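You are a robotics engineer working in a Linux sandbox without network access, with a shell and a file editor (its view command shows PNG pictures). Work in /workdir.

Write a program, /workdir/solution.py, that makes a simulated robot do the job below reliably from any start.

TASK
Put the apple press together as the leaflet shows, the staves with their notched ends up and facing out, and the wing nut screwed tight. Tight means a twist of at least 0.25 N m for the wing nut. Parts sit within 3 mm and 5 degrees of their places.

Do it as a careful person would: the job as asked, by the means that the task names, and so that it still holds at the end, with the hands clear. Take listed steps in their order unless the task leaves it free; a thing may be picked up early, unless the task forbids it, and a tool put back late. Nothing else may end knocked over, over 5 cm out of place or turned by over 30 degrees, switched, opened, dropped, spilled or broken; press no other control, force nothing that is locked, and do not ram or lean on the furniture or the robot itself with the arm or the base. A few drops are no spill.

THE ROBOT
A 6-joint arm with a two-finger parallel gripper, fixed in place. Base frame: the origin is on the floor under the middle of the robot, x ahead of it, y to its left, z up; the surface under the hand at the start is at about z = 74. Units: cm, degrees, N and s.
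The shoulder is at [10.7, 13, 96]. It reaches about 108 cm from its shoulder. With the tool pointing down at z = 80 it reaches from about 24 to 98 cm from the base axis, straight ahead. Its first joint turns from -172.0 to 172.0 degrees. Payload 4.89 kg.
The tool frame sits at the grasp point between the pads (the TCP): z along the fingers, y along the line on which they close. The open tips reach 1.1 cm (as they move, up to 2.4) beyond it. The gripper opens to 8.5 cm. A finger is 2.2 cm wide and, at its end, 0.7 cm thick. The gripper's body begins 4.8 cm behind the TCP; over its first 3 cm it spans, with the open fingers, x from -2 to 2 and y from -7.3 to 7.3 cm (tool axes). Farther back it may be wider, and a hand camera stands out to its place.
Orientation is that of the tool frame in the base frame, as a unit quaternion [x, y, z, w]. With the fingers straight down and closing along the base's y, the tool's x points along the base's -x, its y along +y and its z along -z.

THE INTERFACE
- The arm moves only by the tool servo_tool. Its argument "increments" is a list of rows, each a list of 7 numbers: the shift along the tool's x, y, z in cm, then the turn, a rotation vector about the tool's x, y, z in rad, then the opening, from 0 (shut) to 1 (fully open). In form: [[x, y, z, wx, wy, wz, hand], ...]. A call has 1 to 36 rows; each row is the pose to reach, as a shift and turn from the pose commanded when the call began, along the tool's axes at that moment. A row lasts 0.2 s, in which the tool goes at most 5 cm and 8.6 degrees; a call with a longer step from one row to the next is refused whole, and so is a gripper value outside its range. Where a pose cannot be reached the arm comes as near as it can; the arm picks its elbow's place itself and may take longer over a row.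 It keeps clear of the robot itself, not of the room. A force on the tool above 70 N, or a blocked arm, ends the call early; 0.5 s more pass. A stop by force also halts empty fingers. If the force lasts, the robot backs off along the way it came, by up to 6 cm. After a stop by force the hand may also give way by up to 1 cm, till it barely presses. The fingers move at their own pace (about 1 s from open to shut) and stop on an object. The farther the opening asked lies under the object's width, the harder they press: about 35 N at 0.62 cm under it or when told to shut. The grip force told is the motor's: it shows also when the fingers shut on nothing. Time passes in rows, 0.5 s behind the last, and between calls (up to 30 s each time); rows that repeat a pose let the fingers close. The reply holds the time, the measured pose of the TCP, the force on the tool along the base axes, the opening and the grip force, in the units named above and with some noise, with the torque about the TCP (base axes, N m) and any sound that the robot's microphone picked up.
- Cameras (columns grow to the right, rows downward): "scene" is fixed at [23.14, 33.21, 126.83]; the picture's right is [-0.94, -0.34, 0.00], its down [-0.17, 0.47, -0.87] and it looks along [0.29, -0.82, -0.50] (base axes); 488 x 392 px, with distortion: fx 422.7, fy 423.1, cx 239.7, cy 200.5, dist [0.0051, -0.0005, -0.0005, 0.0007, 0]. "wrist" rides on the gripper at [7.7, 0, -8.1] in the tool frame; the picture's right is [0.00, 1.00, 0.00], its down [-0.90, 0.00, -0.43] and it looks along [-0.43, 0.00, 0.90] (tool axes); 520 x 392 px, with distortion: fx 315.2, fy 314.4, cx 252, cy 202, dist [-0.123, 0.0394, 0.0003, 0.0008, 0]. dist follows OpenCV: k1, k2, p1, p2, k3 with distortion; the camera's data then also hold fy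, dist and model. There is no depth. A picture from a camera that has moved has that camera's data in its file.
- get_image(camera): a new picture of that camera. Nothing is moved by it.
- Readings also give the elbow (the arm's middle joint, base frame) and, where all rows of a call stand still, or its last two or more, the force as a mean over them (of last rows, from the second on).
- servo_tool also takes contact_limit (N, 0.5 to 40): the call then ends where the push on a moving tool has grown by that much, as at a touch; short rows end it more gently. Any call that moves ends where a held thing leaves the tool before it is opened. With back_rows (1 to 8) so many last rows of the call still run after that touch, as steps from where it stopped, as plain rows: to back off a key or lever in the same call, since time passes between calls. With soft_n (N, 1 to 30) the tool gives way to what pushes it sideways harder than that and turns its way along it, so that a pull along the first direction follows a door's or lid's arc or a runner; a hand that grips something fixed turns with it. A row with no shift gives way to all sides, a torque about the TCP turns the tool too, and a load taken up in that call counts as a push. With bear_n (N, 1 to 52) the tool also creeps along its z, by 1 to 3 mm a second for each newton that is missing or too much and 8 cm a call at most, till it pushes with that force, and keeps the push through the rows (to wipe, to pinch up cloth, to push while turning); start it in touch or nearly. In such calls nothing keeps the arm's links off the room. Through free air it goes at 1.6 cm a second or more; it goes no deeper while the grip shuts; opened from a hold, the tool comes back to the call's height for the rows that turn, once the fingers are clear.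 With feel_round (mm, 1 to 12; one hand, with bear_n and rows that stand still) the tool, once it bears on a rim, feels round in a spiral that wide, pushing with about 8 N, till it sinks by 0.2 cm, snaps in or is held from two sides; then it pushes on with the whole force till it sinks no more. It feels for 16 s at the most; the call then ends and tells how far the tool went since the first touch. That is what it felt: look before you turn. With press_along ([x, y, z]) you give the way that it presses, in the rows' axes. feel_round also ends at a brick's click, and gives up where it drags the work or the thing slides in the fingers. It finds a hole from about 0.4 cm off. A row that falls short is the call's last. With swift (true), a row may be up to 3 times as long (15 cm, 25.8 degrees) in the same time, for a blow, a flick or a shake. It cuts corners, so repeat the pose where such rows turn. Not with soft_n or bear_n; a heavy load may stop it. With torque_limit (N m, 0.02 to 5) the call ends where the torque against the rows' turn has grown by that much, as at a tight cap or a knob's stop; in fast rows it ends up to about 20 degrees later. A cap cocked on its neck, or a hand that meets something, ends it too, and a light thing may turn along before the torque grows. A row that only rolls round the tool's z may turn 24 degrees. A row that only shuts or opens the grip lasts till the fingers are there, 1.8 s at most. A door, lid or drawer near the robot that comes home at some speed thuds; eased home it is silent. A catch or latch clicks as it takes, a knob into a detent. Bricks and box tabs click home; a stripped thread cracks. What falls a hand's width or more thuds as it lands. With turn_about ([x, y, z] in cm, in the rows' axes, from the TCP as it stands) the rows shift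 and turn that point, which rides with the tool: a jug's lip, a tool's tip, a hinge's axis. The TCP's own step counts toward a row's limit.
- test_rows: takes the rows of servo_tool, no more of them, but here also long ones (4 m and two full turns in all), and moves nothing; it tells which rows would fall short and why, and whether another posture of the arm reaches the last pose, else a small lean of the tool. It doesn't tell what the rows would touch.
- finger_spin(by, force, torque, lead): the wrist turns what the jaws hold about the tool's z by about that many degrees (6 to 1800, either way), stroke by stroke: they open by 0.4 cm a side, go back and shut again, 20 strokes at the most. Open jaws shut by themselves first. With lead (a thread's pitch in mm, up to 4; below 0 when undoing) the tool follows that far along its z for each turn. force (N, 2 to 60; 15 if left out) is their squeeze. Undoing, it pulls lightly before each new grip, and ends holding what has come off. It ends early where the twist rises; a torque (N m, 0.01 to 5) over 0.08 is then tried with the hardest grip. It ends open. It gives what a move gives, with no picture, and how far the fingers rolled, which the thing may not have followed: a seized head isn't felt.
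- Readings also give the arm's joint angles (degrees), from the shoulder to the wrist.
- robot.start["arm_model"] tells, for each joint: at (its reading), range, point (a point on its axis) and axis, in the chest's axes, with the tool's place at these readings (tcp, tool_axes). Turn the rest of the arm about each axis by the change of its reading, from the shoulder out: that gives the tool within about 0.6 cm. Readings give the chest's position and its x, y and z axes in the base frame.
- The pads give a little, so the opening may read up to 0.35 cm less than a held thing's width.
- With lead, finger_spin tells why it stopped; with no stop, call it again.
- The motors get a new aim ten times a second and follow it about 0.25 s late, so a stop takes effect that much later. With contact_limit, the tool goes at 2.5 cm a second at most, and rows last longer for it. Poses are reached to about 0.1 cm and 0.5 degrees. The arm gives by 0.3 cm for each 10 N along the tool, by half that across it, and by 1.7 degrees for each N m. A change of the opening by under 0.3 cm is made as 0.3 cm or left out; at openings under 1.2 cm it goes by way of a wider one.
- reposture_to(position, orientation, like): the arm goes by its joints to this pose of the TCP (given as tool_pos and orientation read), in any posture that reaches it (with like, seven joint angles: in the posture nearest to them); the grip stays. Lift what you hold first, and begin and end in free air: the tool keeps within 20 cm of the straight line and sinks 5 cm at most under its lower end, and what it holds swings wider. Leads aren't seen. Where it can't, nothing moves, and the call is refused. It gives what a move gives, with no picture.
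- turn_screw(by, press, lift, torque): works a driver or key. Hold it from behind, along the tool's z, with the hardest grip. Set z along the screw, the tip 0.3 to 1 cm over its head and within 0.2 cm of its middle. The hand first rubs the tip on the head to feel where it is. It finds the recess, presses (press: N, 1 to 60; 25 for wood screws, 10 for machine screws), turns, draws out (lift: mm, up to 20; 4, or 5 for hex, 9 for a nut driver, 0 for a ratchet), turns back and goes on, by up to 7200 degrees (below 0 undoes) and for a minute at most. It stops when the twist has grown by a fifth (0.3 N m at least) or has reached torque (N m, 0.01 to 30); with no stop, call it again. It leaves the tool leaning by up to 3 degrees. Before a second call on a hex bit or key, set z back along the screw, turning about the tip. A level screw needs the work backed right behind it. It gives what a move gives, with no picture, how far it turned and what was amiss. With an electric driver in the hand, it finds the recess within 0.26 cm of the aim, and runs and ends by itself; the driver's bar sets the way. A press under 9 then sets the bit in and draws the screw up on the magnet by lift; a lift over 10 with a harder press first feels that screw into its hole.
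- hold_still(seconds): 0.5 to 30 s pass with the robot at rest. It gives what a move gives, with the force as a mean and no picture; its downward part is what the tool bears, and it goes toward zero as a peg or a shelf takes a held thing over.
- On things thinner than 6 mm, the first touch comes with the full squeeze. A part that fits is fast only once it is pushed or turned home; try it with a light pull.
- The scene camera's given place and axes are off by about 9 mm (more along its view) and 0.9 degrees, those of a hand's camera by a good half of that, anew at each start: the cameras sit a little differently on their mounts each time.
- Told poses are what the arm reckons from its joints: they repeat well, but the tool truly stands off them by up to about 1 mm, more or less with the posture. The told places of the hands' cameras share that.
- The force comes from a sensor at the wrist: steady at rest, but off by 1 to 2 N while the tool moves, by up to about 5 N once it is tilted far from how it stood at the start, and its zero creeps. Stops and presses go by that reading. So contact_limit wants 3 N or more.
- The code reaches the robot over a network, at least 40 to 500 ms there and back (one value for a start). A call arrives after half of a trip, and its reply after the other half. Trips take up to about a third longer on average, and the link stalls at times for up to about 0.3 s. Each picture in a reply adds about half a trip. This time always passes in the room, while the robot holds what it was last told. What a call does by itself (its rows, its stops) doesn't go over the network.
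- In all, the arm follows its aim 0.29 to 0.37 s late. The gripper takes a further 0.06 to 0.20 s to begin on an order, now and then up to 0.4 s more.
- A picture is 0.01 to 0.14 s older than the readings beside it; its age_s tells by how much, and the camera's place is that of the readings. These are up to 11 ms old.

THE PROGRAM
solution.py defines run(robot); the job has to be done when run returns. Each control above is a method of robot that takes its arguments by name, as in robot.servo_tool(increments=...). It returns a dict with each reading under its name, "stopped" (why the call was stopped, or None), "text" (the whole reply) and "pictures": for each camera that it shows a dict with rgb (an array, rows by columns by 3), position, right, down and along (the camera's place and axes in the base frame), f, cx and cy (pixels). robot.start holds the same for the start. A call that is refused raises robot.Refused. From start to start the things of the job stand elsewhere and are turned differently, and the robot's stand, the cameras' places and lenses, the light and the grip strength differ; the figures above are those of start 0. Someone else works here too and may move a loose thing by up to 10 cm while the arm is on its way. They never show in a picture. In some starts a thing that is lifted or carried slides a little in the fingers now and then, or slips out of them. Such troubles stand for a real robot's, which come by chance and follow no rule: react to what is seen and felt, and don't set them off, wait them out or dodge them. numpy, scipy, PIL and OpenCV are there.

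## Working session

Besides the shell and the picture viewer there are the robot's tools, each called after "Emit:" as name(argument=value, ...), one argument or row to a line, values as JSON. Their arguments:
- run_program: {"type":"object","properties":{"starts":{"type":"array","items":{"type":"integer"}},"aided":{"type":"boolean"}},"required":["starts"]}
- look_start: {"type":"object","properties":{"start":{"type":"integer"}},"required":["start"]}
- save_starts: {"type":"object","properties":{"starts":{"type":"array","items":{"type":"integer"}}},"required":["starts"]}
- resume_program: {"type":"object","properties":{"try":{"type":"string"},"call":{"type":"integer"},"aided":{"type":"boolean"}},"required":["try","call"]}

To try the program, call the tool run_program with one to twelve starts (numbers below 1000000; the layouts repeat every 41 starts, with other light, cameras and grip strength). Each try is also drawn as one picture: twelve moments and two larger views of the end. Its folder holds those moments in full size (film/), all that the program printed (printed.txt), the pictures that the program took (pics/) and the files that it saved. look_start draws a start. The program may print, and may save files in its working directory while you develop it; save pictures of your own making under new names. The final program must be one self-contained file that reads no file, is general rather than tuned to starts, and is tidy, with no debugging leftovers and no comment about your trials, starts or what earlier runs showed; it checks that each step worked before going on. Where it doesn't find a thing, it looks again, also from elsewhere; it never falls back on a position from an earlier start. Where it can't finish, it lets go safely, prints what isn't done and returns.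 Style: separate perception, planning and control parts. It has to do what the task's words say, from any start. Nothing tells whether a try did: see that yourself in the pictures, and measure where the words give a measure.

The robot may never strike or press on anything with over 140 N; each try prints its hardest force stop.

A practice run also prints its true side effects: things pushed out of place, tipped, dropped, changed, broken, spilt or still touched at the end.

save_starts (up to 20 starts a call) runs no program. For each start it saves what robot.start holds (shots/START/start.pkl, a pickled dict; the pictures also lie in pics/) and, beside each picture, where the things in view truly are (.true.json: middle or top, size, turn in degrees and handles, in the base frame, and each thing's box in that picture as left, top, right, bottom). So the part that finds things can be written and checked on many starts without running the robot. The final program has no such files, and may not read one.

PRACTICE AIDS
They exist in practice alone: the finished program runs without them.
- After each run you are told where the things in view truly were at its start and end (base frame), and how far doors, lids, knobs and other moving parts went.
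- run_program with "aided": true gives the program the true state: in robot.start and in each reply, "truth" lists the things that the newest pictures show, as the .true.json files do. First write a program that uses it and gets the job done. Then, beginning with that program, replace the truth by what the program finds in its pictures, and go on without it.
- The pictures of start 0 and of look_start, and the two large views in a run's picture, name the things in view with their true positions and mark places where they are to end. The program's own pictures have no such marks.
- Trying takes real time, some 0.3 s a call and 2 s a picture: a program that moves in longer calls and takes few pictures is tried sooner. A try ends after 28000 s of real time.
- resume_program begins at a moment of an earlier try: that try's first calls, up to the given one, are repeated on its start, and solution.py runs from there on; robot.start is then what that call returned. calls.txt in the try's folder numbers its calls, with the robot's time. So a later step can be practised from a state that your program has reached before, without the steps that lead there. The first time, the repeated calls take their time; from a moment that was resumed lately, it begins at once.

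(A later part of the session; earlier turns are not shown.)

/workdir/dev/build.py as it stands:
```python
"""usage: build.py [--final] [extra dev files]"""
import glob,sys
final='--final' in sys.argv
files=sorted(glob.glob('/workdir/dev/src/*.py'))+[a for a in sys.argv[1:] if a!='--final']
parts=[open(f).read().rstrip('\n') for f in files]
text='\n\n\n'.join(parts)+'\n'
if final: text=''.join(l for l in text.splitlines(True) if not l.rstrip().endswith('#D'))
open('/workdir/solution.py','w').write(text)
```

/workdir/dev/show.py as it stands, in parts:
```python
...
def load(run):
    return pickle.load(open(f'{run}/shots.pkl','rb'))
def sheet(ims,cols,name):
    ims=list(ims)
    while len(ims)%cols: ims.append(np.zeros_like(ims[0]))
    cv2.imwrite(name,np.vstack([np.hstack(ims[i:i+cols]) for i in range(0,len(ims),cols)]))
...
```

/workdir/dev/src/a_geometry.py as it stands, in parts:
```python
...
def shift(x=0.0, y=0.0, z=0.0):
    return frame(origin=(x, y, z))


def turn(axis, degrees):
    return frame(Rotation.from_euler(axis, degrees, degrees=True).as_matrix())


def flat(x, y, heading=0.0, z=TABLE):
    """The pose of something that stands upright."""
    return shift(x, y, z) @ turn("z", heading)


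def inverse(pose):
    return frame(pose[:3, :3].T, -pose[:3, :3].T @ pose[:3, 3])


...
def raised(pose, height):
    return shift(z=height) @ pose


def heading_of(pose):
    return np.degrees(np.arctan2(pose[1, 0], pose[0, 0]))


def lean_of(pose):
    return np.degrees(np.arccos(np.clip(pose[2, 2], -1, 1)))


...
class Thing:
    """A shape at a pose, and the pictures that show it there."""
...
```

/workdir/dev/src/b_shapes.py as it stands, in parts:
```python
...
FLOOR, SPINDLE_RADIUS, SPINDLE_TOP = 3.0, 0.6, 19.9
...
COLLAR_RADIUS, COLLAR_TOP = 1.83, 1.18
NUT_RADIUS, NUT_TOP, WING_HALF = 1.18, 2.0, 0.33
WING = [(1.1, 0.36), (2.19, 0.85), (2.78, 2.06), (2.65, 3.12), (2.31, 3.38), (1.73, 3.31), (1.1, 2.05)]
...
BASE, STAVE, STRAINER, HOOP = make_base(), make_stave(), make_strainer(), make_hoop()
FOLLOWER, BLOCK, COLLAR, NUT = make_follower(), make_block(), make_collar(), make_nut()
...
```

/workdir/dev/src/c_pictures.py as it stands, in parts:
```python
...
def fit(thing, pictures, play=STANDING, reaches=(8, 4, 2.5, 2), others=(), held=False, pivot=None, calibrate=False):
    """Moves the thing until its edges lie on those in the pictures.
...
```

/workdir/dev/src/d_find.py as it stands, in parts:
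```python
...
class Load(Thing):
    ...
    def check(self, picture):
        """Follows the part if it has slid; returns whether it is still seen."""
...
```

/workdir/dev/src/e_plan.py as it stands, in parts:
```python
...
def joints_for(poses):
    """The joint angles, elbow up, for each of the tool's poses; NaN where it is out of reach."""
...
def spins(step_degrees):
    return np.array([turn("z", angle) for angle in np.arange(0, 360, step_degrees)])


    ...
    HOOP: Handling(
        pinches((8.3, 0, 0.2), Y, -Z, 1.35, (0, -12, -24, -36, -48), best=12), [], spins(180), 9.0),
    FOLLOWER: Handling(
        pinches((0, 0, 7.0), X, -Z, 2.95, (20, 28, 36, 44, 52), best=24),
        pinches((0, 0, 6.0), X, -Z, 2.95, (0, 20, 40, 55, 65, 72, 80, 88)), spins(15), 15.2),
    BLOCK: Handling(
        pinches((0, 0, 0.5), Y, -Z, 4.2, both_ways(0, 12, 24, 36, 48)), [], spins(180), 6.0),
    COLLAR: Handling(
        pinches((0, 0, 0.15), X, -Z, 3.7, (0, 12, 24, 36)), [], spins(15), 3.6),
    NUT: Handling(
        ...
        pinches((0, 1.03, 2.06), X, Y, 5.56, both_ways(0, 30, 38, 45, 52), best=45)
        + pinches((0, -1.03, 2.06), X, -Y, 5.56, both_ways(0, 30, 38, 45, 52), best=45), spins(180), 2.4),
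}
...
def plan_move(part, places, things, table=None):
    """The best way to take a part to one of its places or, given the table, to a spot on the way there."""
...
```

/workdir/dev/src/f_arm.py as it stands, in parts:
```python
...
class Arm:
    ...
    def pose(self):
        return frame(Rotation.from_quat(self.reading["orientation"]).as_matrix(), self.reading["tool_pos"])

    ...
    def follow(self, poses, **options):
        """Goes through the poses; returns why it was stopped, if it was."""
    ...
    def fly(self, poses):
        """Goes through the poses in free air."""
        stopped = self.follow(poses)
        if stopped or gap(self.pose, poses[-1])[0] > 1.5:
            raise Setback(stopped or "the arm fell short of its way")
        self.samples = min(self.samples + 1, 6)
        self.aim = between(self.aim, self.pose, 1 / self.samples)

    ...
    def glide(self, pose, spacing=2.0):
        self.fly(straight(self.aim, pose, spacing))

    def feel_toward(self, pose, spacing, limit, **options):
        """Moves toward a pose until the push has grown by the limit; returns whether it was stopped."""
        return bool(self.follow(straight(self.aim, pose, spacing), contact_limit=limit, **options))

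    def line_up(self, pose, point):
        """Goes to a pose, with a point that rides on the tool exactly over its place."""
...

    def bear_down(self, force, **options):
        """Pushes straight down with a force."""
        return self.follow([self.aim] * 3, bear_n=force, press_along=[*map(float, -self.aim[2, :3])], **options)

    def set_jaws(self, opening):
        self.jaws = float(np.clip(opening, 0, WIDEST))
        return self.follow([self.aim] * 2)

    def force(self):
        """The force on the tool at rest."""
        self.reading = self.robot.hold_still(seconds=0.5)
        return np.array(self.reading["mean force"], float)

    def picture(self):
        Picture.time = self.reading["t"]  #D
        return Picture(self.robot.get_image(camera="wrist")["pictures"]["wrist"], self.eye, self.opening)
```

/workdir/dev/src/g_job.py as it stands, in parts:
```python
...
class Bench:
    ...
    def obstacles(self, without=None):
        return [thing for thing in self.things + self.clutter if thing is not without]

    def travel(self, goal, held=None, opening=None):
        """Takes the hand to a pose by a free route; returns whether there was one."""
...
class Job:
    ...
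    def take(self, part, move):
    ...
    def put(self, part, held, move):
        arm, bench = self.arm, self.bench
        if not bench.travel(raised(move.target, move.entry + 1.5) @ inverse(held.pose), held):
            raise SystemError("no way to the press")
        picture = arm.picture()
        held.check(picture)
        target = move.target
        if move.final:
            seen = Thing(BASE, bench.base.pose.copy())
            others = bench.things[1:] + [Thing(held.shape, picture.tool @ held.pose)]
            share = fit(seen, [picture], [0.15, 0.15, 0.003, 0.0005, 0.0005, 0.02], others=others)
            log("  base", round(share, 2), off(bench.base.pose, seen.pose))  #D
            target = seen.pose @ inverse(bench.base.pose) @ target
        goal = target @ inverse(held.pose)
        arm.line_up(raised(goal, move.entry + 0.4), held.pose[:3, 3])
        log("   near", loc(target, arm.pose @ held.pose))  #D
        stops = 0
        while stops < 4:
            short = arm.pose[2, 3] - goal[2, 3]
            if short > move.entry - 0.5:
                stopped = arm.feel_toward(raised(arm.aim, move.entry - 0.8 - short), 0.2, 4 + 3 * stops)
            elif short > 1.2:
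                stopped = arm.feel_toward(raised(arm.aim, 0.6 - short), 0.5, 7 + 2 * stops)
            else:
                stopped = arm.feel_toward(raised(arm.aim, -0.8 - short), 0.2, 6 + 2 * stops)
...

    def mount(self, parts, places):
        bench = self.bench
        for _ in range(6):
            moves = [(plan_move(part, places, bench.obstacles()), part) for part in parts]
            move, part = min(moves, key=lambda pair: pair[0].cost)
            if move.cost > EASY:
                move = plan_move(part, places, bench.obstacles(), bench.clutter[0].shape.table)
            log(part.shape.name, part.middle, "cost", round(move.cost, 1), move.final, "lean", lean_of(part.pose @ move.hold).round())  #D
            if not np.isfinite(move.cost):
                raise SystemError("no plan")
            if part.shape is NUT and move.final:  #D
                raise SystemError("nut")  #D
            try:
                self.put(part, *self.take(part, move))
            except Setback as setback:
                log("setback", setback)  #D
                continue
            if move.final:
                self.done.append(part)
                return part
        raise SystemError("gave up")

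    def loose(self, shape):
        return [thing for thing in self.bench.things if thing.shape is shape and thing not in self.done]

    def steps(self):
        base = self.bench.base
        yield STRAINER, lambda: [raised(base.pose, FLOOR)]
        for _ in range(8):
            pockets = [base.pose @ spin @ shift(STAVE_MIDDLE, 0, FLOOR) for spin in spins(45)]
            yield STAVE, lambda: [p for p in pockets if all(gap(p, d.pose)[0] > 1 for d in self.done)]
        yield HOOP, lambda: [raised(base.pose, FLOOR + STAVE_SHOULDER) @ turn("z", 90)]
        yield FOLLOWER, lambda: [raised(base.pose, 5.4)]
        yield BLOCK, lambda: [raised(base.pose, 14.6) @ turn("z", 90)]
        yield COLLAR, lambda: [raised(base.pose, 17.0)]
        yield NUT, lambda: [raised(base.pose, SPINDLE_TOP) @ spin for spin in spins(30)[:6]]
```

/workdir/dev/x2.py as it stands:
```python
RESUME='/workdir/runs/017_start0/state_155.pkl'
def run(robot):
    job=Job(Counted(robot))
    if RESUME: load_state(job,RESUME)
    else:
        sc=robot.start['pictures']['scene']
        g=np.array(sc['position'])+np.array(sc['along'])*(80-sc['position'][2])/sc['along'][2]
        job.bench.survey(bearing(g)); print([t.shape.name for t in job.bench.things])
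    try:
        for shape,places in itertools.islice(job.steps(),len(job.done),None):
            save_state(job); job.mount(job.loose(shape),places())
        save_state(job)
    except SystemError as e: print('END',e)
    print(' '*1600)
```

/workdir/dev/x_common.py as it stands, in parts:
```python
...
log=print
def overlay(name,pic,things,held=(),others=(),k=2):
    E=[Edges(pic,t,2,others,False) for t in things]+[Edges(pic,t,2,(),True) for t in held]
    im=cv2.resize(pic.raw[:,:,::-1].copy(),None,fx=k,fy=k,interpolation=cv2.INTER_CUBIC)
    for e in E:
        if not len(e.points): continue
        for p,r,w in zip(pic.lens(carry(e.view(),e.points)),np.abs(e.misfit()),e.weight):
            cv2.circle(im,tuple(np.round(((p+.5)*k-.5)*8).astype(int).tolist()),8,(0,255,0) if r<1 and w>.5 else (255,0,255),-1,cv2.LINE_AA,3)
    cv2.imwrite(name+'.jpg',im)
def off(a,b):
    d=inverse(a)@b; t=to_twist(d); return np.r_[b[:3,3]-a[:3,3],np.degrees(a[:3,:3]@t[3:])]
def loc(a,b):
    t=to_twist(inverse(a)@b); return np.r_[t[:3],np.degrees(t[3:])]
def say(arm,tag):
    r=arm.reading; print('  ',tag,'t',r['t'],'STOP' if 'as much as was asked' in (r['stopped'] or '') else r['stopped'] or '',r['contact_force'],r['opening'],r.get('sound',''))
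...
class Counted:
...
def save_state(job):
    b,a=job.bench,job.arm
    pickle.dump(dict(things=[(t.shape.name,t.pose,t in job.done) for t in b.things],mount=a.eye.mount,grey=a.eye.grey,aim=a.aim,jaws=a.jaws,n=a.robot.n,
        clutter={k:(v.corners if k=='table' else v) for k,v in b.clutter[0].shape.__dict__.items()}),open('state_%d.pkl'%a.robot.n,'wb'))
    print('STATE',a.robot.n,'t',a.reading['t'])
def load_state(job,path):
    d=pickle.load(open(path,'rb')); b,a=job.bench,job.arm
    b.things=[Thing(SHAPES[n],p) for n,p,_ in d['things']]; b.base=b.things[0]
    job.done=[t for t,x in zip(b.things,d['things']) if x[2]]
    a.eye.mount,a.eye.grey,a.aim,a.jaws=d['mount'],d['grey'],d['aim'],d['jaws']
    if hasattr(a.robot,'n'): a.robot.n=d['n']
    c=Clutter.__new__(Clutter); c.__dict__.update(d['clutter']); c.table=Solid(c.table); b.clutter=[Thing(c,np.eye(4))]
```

```bash
cd /workdir; grep -v "approach\|confirm\|shut\|lifted" runs/018_start0/printed.txt | cut -c1-140 | head -130
```

```text
STATE 155 t 295.1
stave [63.75 -5.23 79.5 ] cost 1.7 True lean 156.0
  gripped 0.86 [-0.05 -0.19 -0.05 -0.13  0.35 -0.14]
  held 0.53 [ 0.    0.03  0.03  0.01 -0.02  0.05]
  base 0.66 [ 0.03 -0.09  0.    0.    0.01 -0.15]
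   near [ 0.05  0.1   2.04 -0.12  0.26 -0.14]
   down [ 0.04  0.11  1.58 -0.12  0.26 -0.14] t 331.6 STOP [-1.4, 0.0, -1.4] 1.01 
   down [ 0.03  0.13  0.8   0.02  0.26 -0.14] t 333.4  [-0.6, 0.1, -0.7] 1.01 
   down [ 0.03  0.13  0.03 -0.12  0.26 -0.14] t 335.7 STOP [-0.7, 0.2, -0.3] 1.01 
   height 3.026846102432401
STATE 179 t 339.4
stave [ 45.56 -18.46  79.5 ] cost 1.7 True lean 156.0
  gripped 0.78 [ 0.    0.05 -0.04  0.17  0.06 -0.14]
  held 0.33 [-0.02 -0.03 -0.   -0.14  0.12 -0.06]
  base 0.73 [ 0.08 -0.01  0.   -0.   -0.01 -0.1 ]
   near [-0.01 -0.01  2.01  0.02  0.07 -0.2 ]
   down [ 0.01  0.12  0.81  0.26  0.14 -0.18] t 367.8  [0.7, -0.7, 1.0] 1.01 
   down [ 0.    0.1   0.02  0.03  0.22 -0.16] t 370.1 STOP [0.3, -0.1, 1.3] 1.01 
   height 3.0177898008578268
STATE 199 t 373.8
stave [ 41.84 -34.08  79.5 ] cost 1.8 True lean 156.0
  gripped 0.91 [ 0.02  0.08  0.18  0.77 -0.1   0.01]
  held 0.31 [-0.01  0.06 -0.14 -0.52 -0.03  0.07]
  base 0.76 [ 0.03  0.01  0.    0.01 -0.   -0.08]
   near [-0.03 -0.    2.06  0.14  0.09  0.06]
   down [ 0.08  0.    0.79  0.05 -0.17  0.27] t 403.2  [-1.0, -1.5, 1.8] 1.01 
   down [ 0.08  0.01 -0.11  0.11 -0.04  0.19] t 405.6 STOP [-0.8, -1.6, 2.1] 1.01 
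   height 2.892161158973309
STATE 220 t 409.3
stave [ 35.04 -11.85  79.5 ] cost 2.1 True lean 156.0
  gripped 0.95 [ 0.04 -0.06 -0.05 -0.01 -0.18  0.11]
  held 0.47 [-0.02  0.01 -0.    0.02  0.09  0.03]
  base 0.78 [ 0.04  0.02 -0.   -0.   -0.   -0.65]
   near [ 0.04  0.01  2.08 -0.07 -0.25 -0.06]
   down [ 0.03 -0.11  0.79 -0.28 -0.31  0.06] t 438.8  [0.9, -0.6, 1.5] 1.01 
   down [ 0.02 -0.09  0.01 -0.18 -0.27  0.05] t 441.0 STOP [0.7, 0.0, 2.3] 1.01 
   height 3.0104233693269293
STATE 239 t 444.6
hoop [ 36.58 -83.1   74.86] cost 1.9 True lean 168.0
  gripped 0.89 [-0.02  0.01  0.12  0.01  0.04  0.03]
  held 0.85 [-0.02  0.01 -0.   -0.22 -0.66 -0.26]
  base 0.79 [ 0.01 -0.09 -0.    0.    0.   -0.35]
   near [-0.01 -0.02  9.44  0.08  0.05  0.06]
   down [-0.05 -0.03  8.17  0.08  0.05  0.06] t 475.3  [-1.2, -0.7, -1.1] 1.4 
   down [ 0.03 -0.05  0.57  0.08  0.05  0.06] t 479.5  [-1.1, -0.8, -0.7] 1.4 
   down [ 0.08 -0.06  0.1   0.08  0.21  0.06] t 481.5 STOP [-1.1, -0.9, 1.2] 1.4 
   height 11.69841450201622
STATE 259 t 485.2
follower [ 65.71 -74.86  78.55] cost 1.2 True lean 152.0
  gripped 0.87 [ 0.02 -0.02  0.12  0.13 -0.1  -0.01]
  held 0.89 [-0.    0.02  0.   -0.08  0.03  0.01]
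  base 0.93 [ 0.1  -0.04  0.   -0.   -0.    0.25]
   near [-0.01  0.06 15.57 -0.03 -0.21 -0.24]
   down [ 0.03  0.01 14.44 -0.03 -0.21 -0.24] t 512.3  [-0.4, 0.3, -1.2] 2.91 
   down [ 0.   -0.05  0.59 -0.03 -0.21 -0.24] t 519.9  [-0.6, 0.4, -1.4] 2.91 
   down [ 0.02 -0.07  0.02 -0.11 -0.05 -0.24] t 521.9 STOP [-0.6, 0.6, 0.4] 2.91 
   height 5.41534500464391
STATE 282 t 525.7
block [ 35.63 -22.74  75.17] cost 1.0 True lean 168.0
  gripped 0.87 [-0.02 -0.   -0.   -0.01  0.16 -0.16]
  held 0.67 [ 0.   -0.    0.01 -0.03  0.15 -0.02]
  base 0.81 [-0.01 -0.03  0.   -0.   -0.    0.21]
   near [-0.02 -0.01  6.37 -0.14 -0.27  0.05]
   down [-0.01  0.    5.17 -0.08 -0.19  0.22] t 549.5  [-1.5, -0.8, 0.2] 4.2 
   down [-0.04  0.    0.59 -0.08 -0.19  0.22] t 552.4  [-1.0, -0.9, 0.2] 4.2 
   down [-0.07 -0.01  0.04  0.01 -0.11  0.23] t 554.6 STOP [-1.7, -0.8, 0.9] 4.2 
   height 14.634850762469028
STATE 301 t 558.1
collar [ 45.28 -25.46  74.59] cost 2.6 True lean 180.0
  gripped 0.93 [ 0.03  0.01  0.04  0.07 -0.22 -0.01]
  held 0.81 [ 0.08  0.02  0.09  0.53 -1.68 -0.  ]
  base 0.68 [ 0.05 -0.02 -0.    0.   -0.    0.13]
   near [-0.04  0.01  3.99 -0.12 -0.06 -0.25]
   down [ 0.04 -0.02  2.87 -0.12 -0.06 -0.25] t 590.5  [-0.6, -0.1, -0.3] 3.75 
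   down [ 0.02 -0.    0.59 -0.12 -0.06 -0.25] t 592.5  [-0.5, 0.0, -0.2] 3.75 
   down [ 0.01 -0.04  0.12 -0.12 -0.06 -0.25] t 594.5 STOP [0.0, -0.8, 1.1] 3.75 
   height 17.11630576809597
STATE 324 t 598.0
wing nut [47.95 -6.14 75.16] cost 3.6 False lean 135.0
  gripped 0.59 [-0.01  0.05 -0.12  0.38  0.05 -0.14]
  held 0.75 [ 0.    0.07  0.24  0.24 -0.08 -0.02]
   near [-0.    0.07  0.82 -0.07  0.11 -0.04]
   down [ 0.01  0.04  0.43  0.    0.03 -0.01] t 630.9 STOP [-3.0, -2.3, 1.9] 5.57 
   down [ 0.01  0.04  0.43  0.    0.03 -0.01] t 632.4 STOP [-3.0, -2.2, 2.0] 5.57 
   down [ 0.    0.05  0.43  0.    0.18 -0.07] t 634.0 STOP [-2.6, -2.3, 2.3] 5.57 
   down [-0.    0.05  0.42 -0.33  0.   -0.09] t 635.7 STOP [-2.7, -1.9, 2.0] 5.57 
   height 0.42033840842410086
wing nut [64.    3.   75.69] cost 0.0 True lean 180.0
END nut
                                                                                                                                            
```

```bash
cd /workdir; ls runs/018_start0/*.jpg | xargs -n1 basename | tr '\n' ' '; python3 - <<'E'
import sys,glob; sys.path.insert(0,'dev')
from show import *
G=sorted(glob.glob('runs/018_start0/*_grip.jpg')); H=sorted(glob.glob('runs/018_start0/*_held.jpg'))
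F=[H[2],H[4],H[5],H[7],G[8],H[8]]
sheet([cv2.imread(f)[100:700,300:740] for f in F],3,'v/a.png')
E
```

```text
0312_grip.jpg 0324_held.jpg 0352_grip.jpg 0362_held.jpg 0385_grip.jpg 0396_held.jpg 0427_grip.jpg 0434_held.jpg 0460_grip.jpg 0470_held.jpg 0498_grip.jpg 0504_held.jpg 0538_grip.jpg 0545_held.jpg 0572_grip.jpg 0582_held.jpg 0614_grip.jpg 0623_held.jpg 339_left.jpg 373_left.jpg 409_left.jpg 444_left.jpg 485_left.jpg 525_left.jpg 558_left.jpg 598_left.jpg 639_left.jpg 
```

View /workdir/v/a.png

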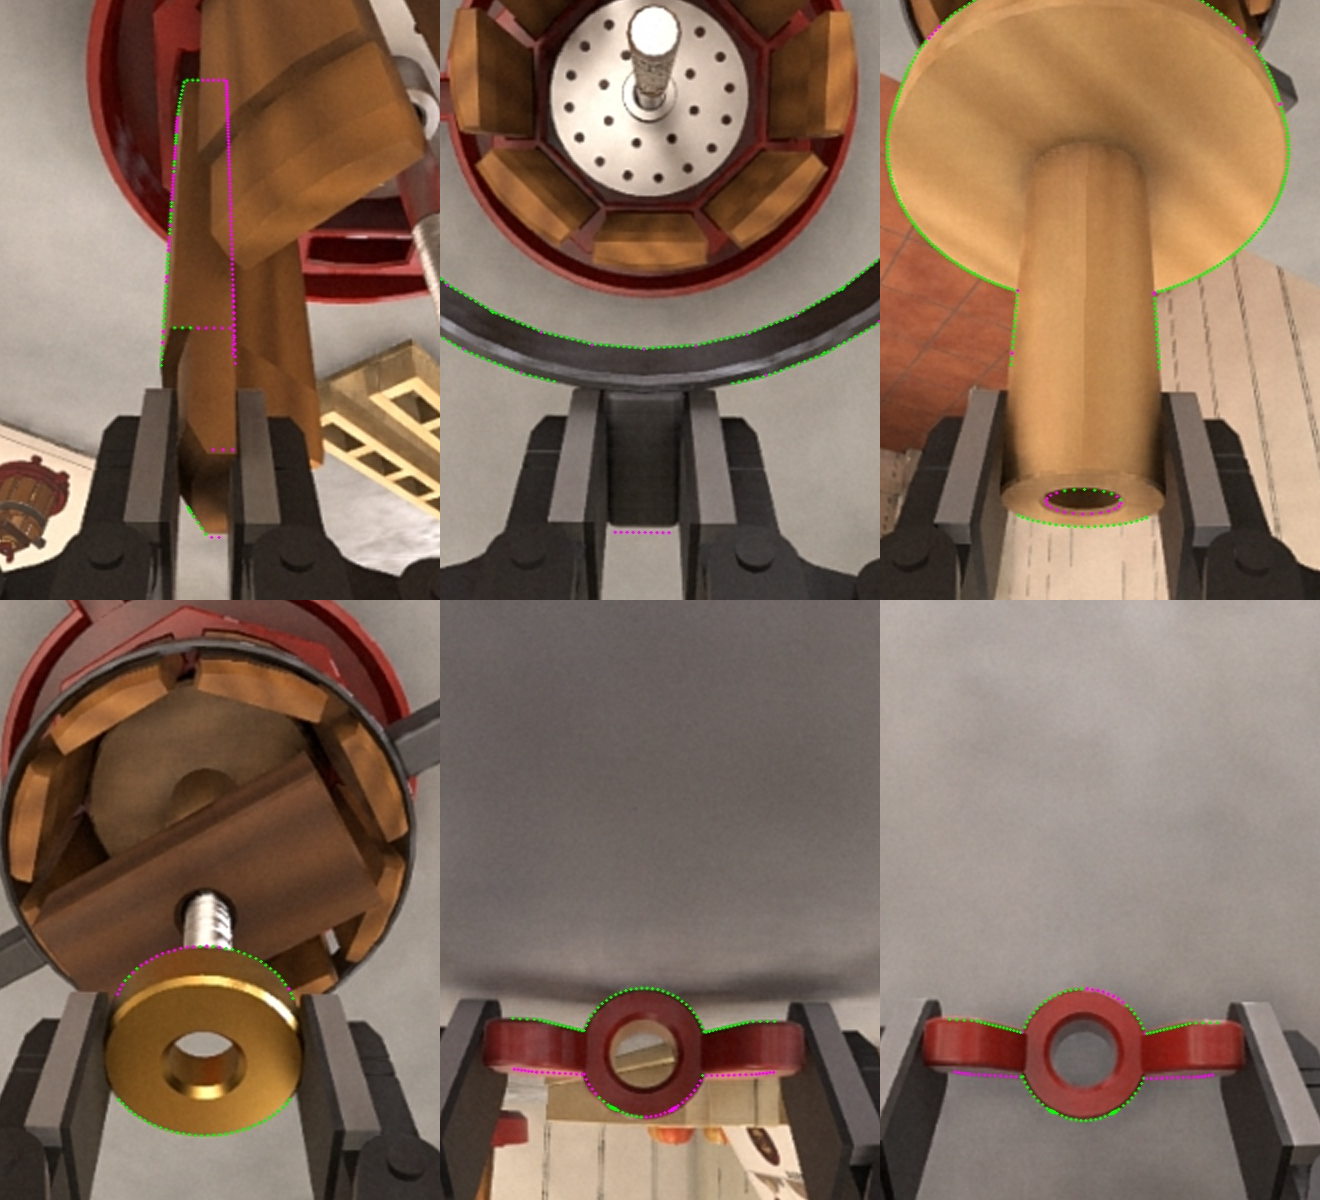

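```bash
cd /workdir/dev; cat > x3.py <<'E'
def rolls(arm,axis,deg,step=15,dz=0):
    n=int(np.ceil(abs(deg)/step))
    return np.array([shift(z=-dz*(k+1)/n)@axis@turn('z',-deg*(k+1)/n)@inverse(axis)@arm.aim for k in range(n)])
def run(robot):
    job=Job(Counted(robot)); load_state(job,'/workdir/runs/018_start0/state_324.pkl'); arm,bench=job.arm,job.bench
    shape,places=list(job.steps())[-1]
    try: job.mount(job.loose(NUT),places())
    except SystemError: pass
    part=job.loose(NUT)[0]; base=bench.base
    move=plan_move(part,places(),bench.obstacles())
    held,move=job.take(part,move)
    T=[raised(base.pose,SPINDLE_TOP)@s for s in spins(10)]
    q=joints_for(np.array([t@inverse(held.pose) for t in T]))[:,5]
    target=T[np.nanargmin(np.abs(q+150))]
    bench.travel(raised(target,1.5)@inverse(held.pose),held)
    pic=arm.picture(); held.check(pic)
    seen=Thing(BASE,base.pose.copy()); print(fit(seen,[pic],[0.15,0.15,0.003,0.0005,0.0005,0.02],others=bench.things[1:]),off(base.pose,seen.pose))
    target=seen.pose@inverse(base.pose)@target
    goal=target@inverse(held.pose)
    arm.line_up(raised(goal,0.4),held.pose[:3,3])
    print(arm.force())
    arm.feel_toward(raised(arm.aim,-1.5),0.15,4); say(arm,'touch %s'%loc(target,arm.pose@held.pose))
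    save_state(job); pickle.dump((held.pose,target),open('nut.pkl','wb'))
    for k in range(3):
        arm.follow(rolls(arm,target,95),bear_n=5,torque_limit=0.2); say(arm,'turn %s %s'%(loc(target,arm.pose@held.pose),arm.reading['wrist_torque']))
    print(arm.reading['text'])
    print(arm.feel_toward(raised(arm.aim,0.5),0.15,4)); say(arm,'pull %s'%loc(target,arm.pose@held.pose))
    overlay('n1',arm.picture(),[],[held])
E
python3 build.py x_common.py x3.py
```

```text
(no output)
```

Emit:
resume_program(
  try="018_start0",
  call=324,
)

```text
start 0: the program ran to its end; ended at 681 s after 47 calls; force stops 0; side effects: gk press nut is still touched; picture: runs/019_start0/film.png
truly, at the start (base frame, cm): press base middle [42.8, -50.6, 84.0], turned -87.0 degrees; oak stave middle [63.9, -5.3, 79.5], turned 178.0 degrees; oak stave middle [30.9, -35.3, 79.5], turned 139.0 degrees; oak stave middle [71.0, -21.6, 79.5], turned -147.0 degrees; oak stave middle [53.4, -63.9, 79.5], turned 16.0 degrees; oak stave middle [42.0, -34.1, 79.5], turned -80.0 degrees; oak stave middle [65.1, -33.9, 79.5], turned 36.0 degrees; oak stave middle [35.2, -11.9, 79.5], turned 49.0 degrees; oak stave middle [45.7, -18.5, 79.5], turned 165.0 degrees; steel strainer middle [63.6, -44.2, 75.2], turned 86.0 degrees; iron hoop middle [36.7, -83.2, 74.9], turned -157.0 degrees; beech follower middle [65.9, -75.0, 78.6], turned -47.0 degrees; pressing block middle [35.8, -22.8, 75.2], turned -95.0 degrees; brass collar middle [45.4, -25.5, 74.6], turned -110.0 degrees; wing nut middle [48.1, -6.2, 75.2], turned -160.0 degrees; stave holder middle [56.0, -23.0, 75.3], turned -90.0 degrees
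truly, at the end (base frame, cm): press base middle [42.7, -50.6, 84.0], turned -88.0 degrees; oak stave middle [44.1, -56.6, 82.5], turned 3.0 degrees; oak stave middle [43.6, -44.4, 82.5], turned -178.0 degrees; oak stave middle [49.9, -50.2, 82.5], turned 92.0 degrees; oak stave middle [39.8, -55.0, 82.5], turned -43.0 degrees; oak stave middle [48.4, -54.6, 82.5], turned 48.0 degrees; oak stave middle [39.4, -46.4, 82.5], turned -132.0 degrees; oak stave middle [48.0, -46.0, 82.5], turned 137.0 degrees; oak stave middle [37.8, -50.8, 82.5], turned -88.0 degrees; iron hoop middle [43.7, -50.5, 86.5], turned 93.0 degrees; beech follower middle [43.8, -50.5, 84.0], turned -102.0 degrees; pressing block middle [43.8, -50.5, 89.8], turned -87.0 degrees; brass collar middle [43.9, -50.5, 91.6], turned 37.0 degrees; wing nut middle [43.9, -50.5, 94.8], turned -113.0 degrees; stave holder middle [56.0, -23.0, 75.3], turned -90.0 degrees; leaflet middle [87.1, -49.1, 87.3], turned -84.0 degrees
wing nut [47.95 -6.14 75.16] cost 3.6 False lean 135.0
  confirm wing nut 0.95 [ 0.15  0.11  0.   -0.   -0.    0.08]
  confirm wing nut 0.82 [-0.01  0.03  0.   -0.   -0.    0.22]
   shut t 614.7  [-0.2, 1.6, 2.2] 5.57 
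  gripped 0.6 [-0.    0.03 -0.14  0.18  0.07  0.01]
  held 0.76 [-0.01  0.07  0.28  0.08  0.09  0.09]
   near [-0.07  0.03  0.98  0.23  0.06 -0.12]
   down [-0.03  0.01  0.44  0.16  0.13 -0.16] t 631.1 STOP [-3.1, -2.0, 2.5] 5.57 
   down [-0.04  0.01  0.45 -0.1   0.03 -0.2 ] t 632.6 STOP [-3.0, -2.2, 2.2] 5.57 
   down [-0.04  0.01  0.45 -0.1   0.03 -0.2 ] t 634.2 STOP [-3.1, -2.3, 2.0] 5.57 
   down [-0.04  0.    0.44 -0.38 -0.05 -0.17] t 635.9 STOP [-3.2, -2.3, 2.3] 5.57 
   height 0.4429027937729728
wing nut [64.    3.   75.69] cost 0.0 True lean 180.0
  confirm wing nut 0.95 [-0.02  0.09  0.   -0.   -0.   -0.26]
  confirm wing nut 0.97 [ -0.     0.02   0.     0.     0.   180.  ]
   shut t 656.8  [-0.4, -0.3, 0.8] 5.57 
  gripped 0.74 [ 0.01 -0.03  0.01 -1.69 -0.06  0.05]
  held 0.94 [-0.    0.03 -0.04  0.3  -0.01 -0.01]
0.6912682788934761 [ 0.   -0.02  0.   -0.   -0.   -0.24]
[-0.78 -0.48 -0.4 ]
   touch [ 0.08  0.02 -0.54  0.13  0.08  0.18] t 671.7 STOP [1.5, 0.3, -1.0] 5.57 
STATE 366 t 671.7
   turn [  0.16  -0.06  -0.66   0.3   -0.56 -95.13] [0.09, -0.11, 0.05] t 674.1  [6.0, -1.4, 4.6] 5.57 
   turn [  0.08  -0.11  -0.71   0.22   0.79 169.9 ] [-0.03, -0.29, 0.02] t 676.6  [11.3, 0.8, 4.8] 5.57 
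   turn [-0.1  -0.03 -0.71  0.66 -0.02 74.99] [0.04, -0.22, 0.02] t 679.0  [12.2, 1.7, 4.8] 5.57 
t: 679.0
tool_pos: [43.71, -50.51, 96.19]
orientation: [0.98, -0.197, -0.001, -0.003]
contact_force: [12.2, 1.7, 4.8]
wrist_torque: [0.04, -0.22, 0.02]
opening: 5.57
grip_force: 34.5
joint angles: [-65.6, 21.5, 0.0, 91.2, 112.3, 89.9, 137.2]
elbow: [13.1, -13.89, 135.6]
joints allow a turn about the tool's z of: [30.0, -310.0]
chest position: [0.05, 0.01, 95.99]
chest axes: [[1.0, 0.0, -0.0003], [0.0, 1.0, -0.0001], [0.0003, 0.0001, 1.0]]
True
   pull [ 0.03 -0.   -0.75  0.65  0.15 74.66] t 680.6 STOP [4.5, 0.4, 0.7] 5.57
```

```bash
cd /workdir/dev; cat > x3.py <<'E'
def rolls(arm,deg,step=20):
    n=int(np.ceil(abs(deg)/step))
    return np.array([arm.aim@turn('z',deg*(k+1)/n) for k in range(n)])
def run(robot):
    job=Job(Counted(robot)); load_state(job,'/workdir/runs/019_start0/state_366.pkl'); arm,bench=job.arm,job.bench
    hp,target=pickle.load(open('/workdir/runs/019_start0/nut.pkl','rb'))
    def tell(tag):
        r=arm.reading; print(tag,off(target,arm.pose@hp)[:3],(lean_of(arm.pose)-180).round(1),r['joint angles'][-1],r['contact_force'],r['wrist_torque'],r['t'],(r['stopped'] or '')[:70])
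    for k in range(3):
        arm.follow(rolls(arm,80),bear_n=5,torque_limit=0.2,soft_n=2); tell('first')
    for k in range(16):
        arm.set_jaws(6.8); arm.follow(rolls(arm,-180)); arm.set_jaws(0); tell('  grip')
        st=arm.follow(rolls(arm,180),bear_n=4,torque_limit=0.2,soft_n=2); tell('turn')
        if st: break
    print(arm.reading['stopped']); save_state(job)
    print(arm.force(),arm.reading['wrist_torque'])
E
python3 build.py x_common.py x3.py
```

```text
(no output)
```

Emit:
resume_program(
  try="019_start0",
  call=366,
)

```text
start 0: the program ran to its end; ended at 794 s after 52 calls; force stops 0; side effects: gk press nut is still touched; picture: runs/020_start0/film.png
truly, at the start (base frame, cm): press base middle [42.8, -50.6, 84.0], turned -87.0 degrees; oak stave middle [63.9, -5.3, 79.5], turned 178.0 degrees; oak stave middle [30.9, -35.3, 79.5], turned 139.0 degrees; oak stave middle [71.0, -21.6, 79.5], turned -147.0 degrees; oak stave middle [53.4, -63.9, 79.5], turned 16.0 degrees; oak stave middle [42.0, -34.1, 79.5], turned -80.0 degrees; oak stave middle [65.1, -33.9, 79.5], turned 36.0 degrees; oak stave middle [35.2, -11.9, 79.5], turned 49.0 degrees; oak stave middle [45.7, -18.5, 79.5], turned 165.0 degrees; steel strainer middle [63.6, -44.2, 75.2], turned 86.0 degrees; iron hoop middle [36.7, -83.2, 74.9], turned -157.0 degrees; beech follower middle [65.9, -75.0, 78.6], turned -47.0 degrees; pressing block middle [35.8, -22.8, 75.2], turned -95.0 degrees; brass collar middle [45.4, -25.5, 74.6], turned -110.0 degrees; wing nut middle [48.1, -6.2, 75.2], turned -160.0 degrees; stave holder middle [56.0, -23.0, 75.3], turned -90.0 degrees
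truly, at the end (base frame, cm): press base middle [42.7, -50.6, 84.0], turned -88.0 degrees; oak stave middle [44.1, -56.6, 82.5], turned 3.0 degrees; oak stave middle [43.7, -44.4, 82.5], turned -178.0 degrees; oak stave middle [49.9, -50.2, 82.5], turned 92.0 degrees; oak stave middle [39.8, -55.0, 82.5], turned -43.0 degrees; oak stave middle [48.4, -54.6, 82.5], turned 47.0 degrees; oak stave middle [39.4, -46.4, 82.5], turned -133.0 degrees; oak stave middle [48.0, -46.0, 82.5], turned 137.0 degrees; oak stave middle [37.8, -50.8, 82.5], turned -88.0 degrees; iron hoop middle [43.7, -50.5, 86.5], turned 93.0 degrees; beech follower middle [43.8, -50.5, 84.0], turned -102.0 degrees; pressing block middle [43.8, -50.5, 89.8], turned -87.0 degrees; brass collar middle [43.9, -50.5, 91.6], turned 37.0 degrees; wing nut middle [43.9, -50.5, 93.9], turned 92.0 degrees; stave holder middle [56.0, -23.0, 75.3], turned -90.0 degrees; leaflet middle [87.1, -49.1, 87.3], turned -84.0 degrees
first [ 0.17 -0.04 -0.63] -0.1 -67.4 [2.5, -1.2, 0.3] [0.09, -0.11, 0.02] 673.5 
first [ 0.12 -0.1  -0.66] -0.3 12.5 [1.1, -3.3, 2.5] [0.02, -0.07, 0.03] 675.3 
first [ 0.04 -0.06 -0.73] -0.6 92.5 [-3.2, -0.1, 3.2] [0.01, -0.14, 0.02] 677.0 
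  grip [ 0.13 -0.04 -0.89] -0.3 -87.4 [-0.8, 0.0, 0.5] [0.0, -0.13, -0.01] 684.0 
turn [ 0.03 -0.06 -0.98] -0.3 92.7 [-2.6, -2.0, 3.3] [0.41, 0.01, 0.03] 686.8 
  grip [ 0.19 -0.04 -1.1 ] -0.2 -87.6 [-0.6, 0.0, 0.8] [0.01, -0.09, -0.01] 693.7 
turn [ 0.02 -0.07 -1.2 ] -0.2 92.5 [-3.3, -1.0, 3.2] [0.03, 0.02, 0.02] 696.4 
  grip [ 0.17 -0.03 -1.32] -0.1 -87.6 [-0.4, -0.4, 0.4] [0.06, -0.08, -0.03] 703.3 
turn [ 0.04 -0.04 -1.42] -0.2 92.5 [-3.7, -0.7, 3.2] [0.08, -0.1, 0.02] 706.0 
  grip [ 0.15 -0.05 -1.48] -0.3 -87.6 [-0.5, -0.3, 1.1] [0.07, -0.09, -0.02] 713.6 
turn [ 0.03 -0.06 -1.57] -0.3 92.6 [-2.9, -1.1, 3.3] [0.07, -0.03, 0.02] 716.4 
  grip [ 0.15 -0.03 -1.64] -0.3 -87.5 [-0.5, -0.1, 0.6] [0.06, -0.09, -0.03] 723.0 
turn [ 0.04 -0.08 -1.76] -0.2 92.5 [-3.6, -0.1, 3.6] [0.02, -0.11, 0.01] 725.7 
  grip [ 0.16 -0.01 -1.82] -0.1 -87.7 [-0.4, -0.1, 0.6] [0.06, -0.07, -0.02] 733.1 
turn [ 0.01 -0.07 -1.89] -0.3 92.4 [-3.2, -0.2, 2.9] [0.06, -0.07, 0.01] 735.8 
  grip [ 0.17 -0.05 -1.99] -0.2 -87.6 [-0.4, 0.0, 0.5] [0.03, -0.07, -0.02] 743.0 
turn [ 0.05 -0.06 -2.09] -0.2 92.3 [-0.8, 0.0, 3.6] [0.11, -0.05, 0.01] 745.7 
  grip [ 0.12 -0.07 -2.15] -0.2 -87.7 [1.1, -2.8, 0.7] [0.43, 0.1, -0.03] 752.5 
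turn [ 0.1  -0.07 -2.22] -0.3 92.4 [0.8, -1.2, 2.9] [0.26, -0.02, 0.03] 755.2 
  grip [ 0.15 -0.06 -2.34] -0.6 -87.6 [-0.5, -0.2, 0.5] [0.04, -0.09, -0.01] 762.1 
turn [ 0.03 -0.03 -2.45] -0.7 92.8 [-0.6, 0.6, 5.4] [0.34, -0.02, 0.03] 764.9 
  grip [ 0.07 -0.06 -2.54] -0.5 -87.4 [0.7, -1.9, 0.3] [0.08, -0.02, -0.04] 772.2 
turn [ 0.07 -0.06 -2.62] -0.9 92.7 [0.0, -1.6, 3.6] [0.33, 0.01, 0.02] 775.0 
  grip [ 0.1  -0.07 -2.7 ] -0.8 -87.3 [-0.5, -0.9, 0.4] [-0.18, -0.23, -0.04] 781.2 
turn [ 0.12 -0.02 -2.79] -0.6 92.0 [0.2, -1.5, 2.7] [0.27, 0.03, 0.07] 784.0 
  grip [ 0.14 -0.03 -2.89] -0.3 -87.9 [0.6, -2.4, 0.0] [0.02, -0.11, -0.01] 790.9 
turn [ 0.16 -0.04 -2.91] -0.4 -65.0 [-0.2, -0.7, 1.6] [0.21, -0.04, -0.35] 792.3 stopped in row 3: the torque grew by the amount asked; the commanded p
stopped in row 3: the torque grew by the amount asked; the commanded pose is now the measured one
STATE 417 t 792.3
[-1.21  0.09  1.63] [0.54, -0.07, -0.12]
```

```bash
cd /workdir; head -24 runs/020_start0/printed.txt | cut -c1-140 
```

```text
first [ 0.17 -0.04 -0.63] -0.1 -67.4 [2.5, -1.2, 0.3] [0.09, -0.11, 0.02] 673.5 
first [ 0.12 -0.1  -0.66] -0.3 12.5 [1.1, -3.3, 2.5] [0.02, -0.07, 0.03] 675.3 
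first [ 0.04 -0.06 -0.73] -0.6 92.5 [-3.2, -0.1, 3.2] [0.01, -0.14, 0.02] 677.0 
  grip [ 0.13 -0.04 -0.89] -0.3 -87.4 [-0.8, 0.0, 0.5] [0.0, -0.13, -0.01] 684.0 
turn [ 0.03 -0.06 -0.98] -0.3 92.7 [-2.6, -2.0, 3.3] [0.41, 0.01, 0.03] 686.8 
  grip [ 0.19 -0.04 -1.1 ] -0.2 -87.6 [-0.6, 0.0, 0.8] [0.01, -0.09, -0.01] 693.7 
turn [ 0.02 -0.07 -1.2 ] -0.2 92.5 [-3.3, -1.0, 3.2] [0.03, 0.02, 0.02] 696.4 
  grip [ 0.17 -0.03 -1.32] -0.1 -87.6 [-0.4, -0.4, 0.4] [0.06, -0.08, -0.03] 703.3 
turn [ 0.04 -0.04 -1.42] -0.2 92.5 [-3.7, -0.7, 3.2] [0.08, -0.1, 0.02] 706.0 
  grip [ 0.15 -0.05 -1.48] -0.3 -87.6 [-0.5, -0.3, 1.1] [0.07, -0.09, -0.02] 713.6 
turn [ 0.03 -0.06 -1.57] -0.3 92.6 [-2.9, -1.1, 3.3] [0.07, -0.03, 0.02] 716.4 
  grip [ 0.15 -0.03 -1.64] -0.3 -87.5 [-0.5, -0.1, 0.6] [0.06, -0.09, -0.03] 723.0 
turn [ 0.04 -0.08 -1.76] -0.2 92.5 [-3.6, -0.1, 3.6] [0.02, -0.11, 0.01] 725.7 
  grip [ 0.16 -0.01 -1.82] -0.1 -87.7 [-0.4, -0.1, 0.6] [0.06, -0.07, -0.02] 733.1 
turn [ 0.01 -0.07 -1.89] -0.3 92.4 [-3.2, -0.2, 2.9] [0.06, -0.07, 0.01] 735.8 
  grip [ 0.17 -0.05 -1.99] -0.2 -87.6 [-0.4, 0.0, 0.5] [0.03, -0.07, -0.02] 743.0 
turn [ 0.05 -0.06 -2.09] -0.2 92.3 [-0.8, 0.0, 3.6] [0.11, -0.05, 0.01] 745.7 
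  grip [ 0.12 -0.07 -2.15] -0.2 -87.7 [1.1, -2.8, 0.7] [0.43, 0.1, -0.03] 752.5 
turn [ 0.1  -0.07 -2.22] -0.3 92.4 [0.8, -1.2, 2.9] [0.26, -0.02, 0.03] 755.2 
  grip [ 0.15 -0.06 -2.34] -0.6 -87.6 [-0.5, -0.2, 0.5] [0.04, -0.09, -0.01] 762.1 
turn [ 0.03 -0.03 -2.45] -0.7 92.8 [-0.6, 0.6, 5.4] [0.34, -0.02, 0.03] 764.9 
  grip [ 0.07 -0.06 -2.54] -0.5 -87.4 [0.7, -1.9, 0.3] [0.08, -0.02, -0.04] 772.2 
turn [ 0.07 -0.06 -2.62] -0.9 92.7 [0.0, -1.6, 3.6] [0.33, 0.01, 0.02] 775.0 
  grip [ 0.1  -0.07 -2.7 ] -0.8 -87.3 [-0.5, -0.9, 0.4] [-0.18, -0.23, -0.04] 781.2 
```

```bash
cd /workdir/dev
cat > x3.py <<'E'
def rolls(arm,deg,step=20):
    n=int(np.ceil(abs(deg)/step))
    return np.array([arm.aim@turn('z',deg*(k+1)/n) for k in range(n)])
def run(robot):
    job=Job(Counted(robot)); load_state(job,'/workdir/runs/020_start0/state_417.pkl'); arm,bench=job.arm,job.bench
    def tell(tag):
        r=arm.reading; print(tag,r['joint angles'][-1],r['contact_force'],r['wrist_torque'],r['opening'],(r['stopped'] or '')[:30],[k for k in r if 'sound' in k or 'hear' in k])
    for k in range(8):
        arm.follow(rolls(arm,3,1.5)); tell('t')
        if arm.reading['wrist_torque'][2]<-0.7: break
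    arm.force(); tell('rest')
    arm.set_jaws(7); tell('open'); arm.glide(raised(arm.aim,8))
E
python3 build.py x_common.py x3.py
```

```text
(no output)
```

Emit:
resume_program(
  try="020_start0",
  call=417,
)

```text
start 0: the program ran to its end; ended at 808 s after 11 calls; force stops 0; side effects: none; picture: runs/021_start0/film.png
truly, at the start (base frame, cm): press base middle [42.8, -50.6, 84.0], turned -87.0 degrees; oak stave middle [63.9, -5.3, 79.5], turned 178.0 degrees; oak stave middle [30.9, -35.3, 79.5], turned 139.0 degrees; oak stave middle [71.0, -21.6, 79.5], turned -147.0 degrees; oak stave middle [53.4, -63.9, 79.5], turned 16.0 degrees; oak stave middle [42.0, -34.1, 79.5], turned -80.0 degrees; oak stave middle [65.1, -33.9, 79.5], turned 36.0 degrees; oak stave middle [35.2, -11.9, 79.5], turned 49.0 degrees; oak stave middle [45.7, -18.5, 79.5], turned 165.0 degrees; steel strainer middle [63.6, -44.2, 75.2], turned 86.0 degrees; iron hoop middle [36.7, -83.2, 74.9], turned -157.0 degrees; beech follower middle [65.9, -75.0, 78.6], turned -47.0 degrees; pressing block middle [35.8, -22.8, 75.2], turned -95.0 degrees; brass collar middle [45.4, -25.5, 74.6], turned -110.0 degrees; wing nut middle [48.1, -6.2, 75.2], turned -160.0 degrees; stave holder middle [56.0, -23.0, 75.3], turned -90.0 degrees
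truly, at the end (base frame, cm): press base middle [42.7, -50.5, 84.0], turned -88.0 degrees; oak stave middle [44.1, -56.6, 82.5], turned 3.0 degrees; oak stave middle [43.7, -44.4, 82.5], turned -178.0 degrees; oak stave middle [49.9, -50.2, 82.5], turned 92.0 degrees; oak stave middle [39.8, -55.0, 82.5], turned -43.0 degrees; oak stave middle [48.4, -54.6, 82.5], turned 47.0 degrees; oak stave middle [39.4, -46.4, 82.5], turned -133.0 degrees; oak stave middle [48.0, -46.0, 82.5], turned 137.0 degrees; oak stave middle [37.8, -50.8, 82.5], turned -88.0 degrees; iron hoop middle [43.7, -50.5, 86.5], turned 93.0 degrees; beech follower middle [43.8, -50.5, 84.0], turned -102.0 degrees; pressing block middle [43.8, -50.5, 89.8], turned -87.0 degrees; brass collar middle [43.9, -50.5, 91.6], turned 36.0 degrees; wing nut middle [43.9, -50.5, 93.9], turned 81.0 degrees; stave holder middle [56.0, -23.0, 75.3], turned -90.0 degrees
t -65.6 [-1.2, 0.9, 1.8] [-0.21, -0.06, 0.37] 5.52  []
t -62.5 [-1.0, 0.4, 1.9] [-0.1, -0.03, 0.45] 5.57  []
t -60.0 [-0.6, -1.4, 0.5] [0.18, -0.13, 0.57] 5.57  []
t -57.0 [-0.4, -0.9, 0.6] [0.1, -0.08, 0.66] 5.57  []
t -54.3 [-0.2, -0.7, 0.2] [0.08, -0.08, 0.73] 5.57  []
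t -51.2 [-0.6, -0.7, 3.0] [0.12, -0.07, 0.61] 5.6  []
t -47.9 [-0.5, -0.6, 1.1] [0.1, -0.08, 0.53] 5.6  []
t -44.5 [-0.1, -0.6, 0.6] [0.06, -0.04, 0.41] 5.57  []
rest -44.0 [-0.2, -1.6, 0.6] [0.54, -0.21, 0.0] 5.57  []
open -43.8 [0.1, -0.2, 0.7] [0.04, -0.02, -0.04] 7.03  []
```

```bash
cd /workdir/dev
python3 - <<'E'
p='src/g_job.py'; s=open(p).read()
s=s.replace('''            if part.shape is NUT and move.final:  #D
                raise SystemError("nut")  #D
''','')
s=s.replace('''        goal = target @ inverse(held.pose)
''','''        goal = target @ inverse(held.pose)
        if part.shape is NUT and move.final:
            return self.screw(part, held, goal)
''')
s=s.replace('''        if not bench.travel(raised(move.target, move.entry + 1.5) @ inverse(held.pose), held):
''','''        if part.shape is NUT and move.final:
            targets = move.target @ spins(10)
            roll = joints_for(targets @ inverse(held.pose))[:, 5]
            move = move._replace(target=targets[np.nanargmin(np.abs(roll + 155))])
        if not bench.travel(raised(move.target, move.entry + 1.5) @ inverse(held.pose), held):
''')
s=s.replace('''    def mount(self''','''    def screw(self, part, held, goal):
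        arm = self.arm
        arm.line_up(raised(goal, 0.4), held.pose[:3, 3])
        arm.feel_toward(raised(arm.aim, -1.5), 0.15, 4)
        say(arm, "nut touch %s" % off(goal, arm.pose))  #D
        top, turned, stroke = arm.pose[2, 3], 0, 250
        for _ in range(20):
            start = arm.pose
            stopped = arm.roll(stroke, bear_n=4, soft_n=2, torque_limit=0.2)
            say(arm, "turn %s %s" % (off(goal, arm.pose)[:3], arm.reading["wrist_torque"]))  #D
            if stopped:
                break
            turned, stroke = turned + stroke, 180
            centre = (start[:2, 3] + arm.pose[:2, 3]) / 2
            upright = flat(*centre, heading_of(arm.pose), top - 0.15 - PITCH * turned / 360) @ turn("x", 180)
            arm.set_jaws(NUT_SPAN + 1.4)
            arm.fly([upright @ turn("z", -angle) for angle in range(0, 181, 20)])
            arm.set_jaws(0)
        for _ in range(10):
            arm.roll(3)
            log("   twist", arm.reading["wrist_torque"])  #D
            if arm.reading["wrist_torque"][2] > 0.42:
                break
        arm.set_jaws(NUT_SPAN + 1.4)
        arm.glide(raised(arm.aim, 10))

    def mount(self''')
s=s.replace('''                log("setback", setback)  #D
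''','''                log("setback", setback)  #D
                if part not in bench.things:  #D
                    log(self.arm.reading["text"])  #D
                    self.arm.picture()  #D
                    self.arm.robot.hold_still(seconds=2)  #D
                    raise SystemError("lost")  #D
''')
s=s.replace("[raised(base.pose, SPINDLE_TOP) @ spin for spin in spins(30)[:6]]","[raised(base.pose, THREAD_START) @ spin for spin in spins(30)[:6]]")
open(p,'w').write(s)
p='src/f_arm.py'; s=open(p).read()
s=s.replace('''    def bear_down(''','''    def roll(self, degrees, **options):
        """Turns about the tool's own axis."""
        angles = np.linspace(0, degrees, int(abs(degrees) / 20) + 2)[1:]
        return self.follow([self.aim @ turn("z", angle) for angle in angles], **options)

    def bear_down(''')
open(p,'w').write(s)
p='src/b_shapes.py'; s=open(p).read()
s=s.replace("NUT_RADIUS, NUT_TOP, WING_HALF = 1.18, 2.0, 0.33","NUT_RADIUS, NUT_TOP, WING_HALF, NUT_SPAN = 1.18, 2.0, 0.33, 5.56\nTHREAD_START, PITCH = 19.4, 0.175")
open(p,'w').write(s)
p='src/e_plan.py'; s=open(p).read()
s=s.replace("spins(180), 2.4),","spins(180), 0.6),").replace("5.56","NUT_SPAN")
s=s.replace("spins(180), 9.0),","spins(180), 2.5),").replace("spins(15), 15.2)","spins(15), 14.5)").replace("spins(180), 6.0),","spins(180), 5.3),").replace("spins(15), 3.6),","spins(15), 2.9),")
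open(p,'w').write(s)
p='src/g_job.py'; s=open(p).read()
s=s.replace("arm.line_up(raised(goal, 0.4), held.pose[:3, 3])","arm.line_up(raised(goal, 0.9), held.pose[:3, 3])").replace("raised(arm.aim, -1.5), 0.15, 4)","raised(arm.aim, -1.8), 0.15, 4)")
open(p,'w').write(s)
E
sed -i "s#^RESUME=.*#RESUME=None#" x2.py; python3 build.py x_common.py x2.py
```

```text
(no output)
```

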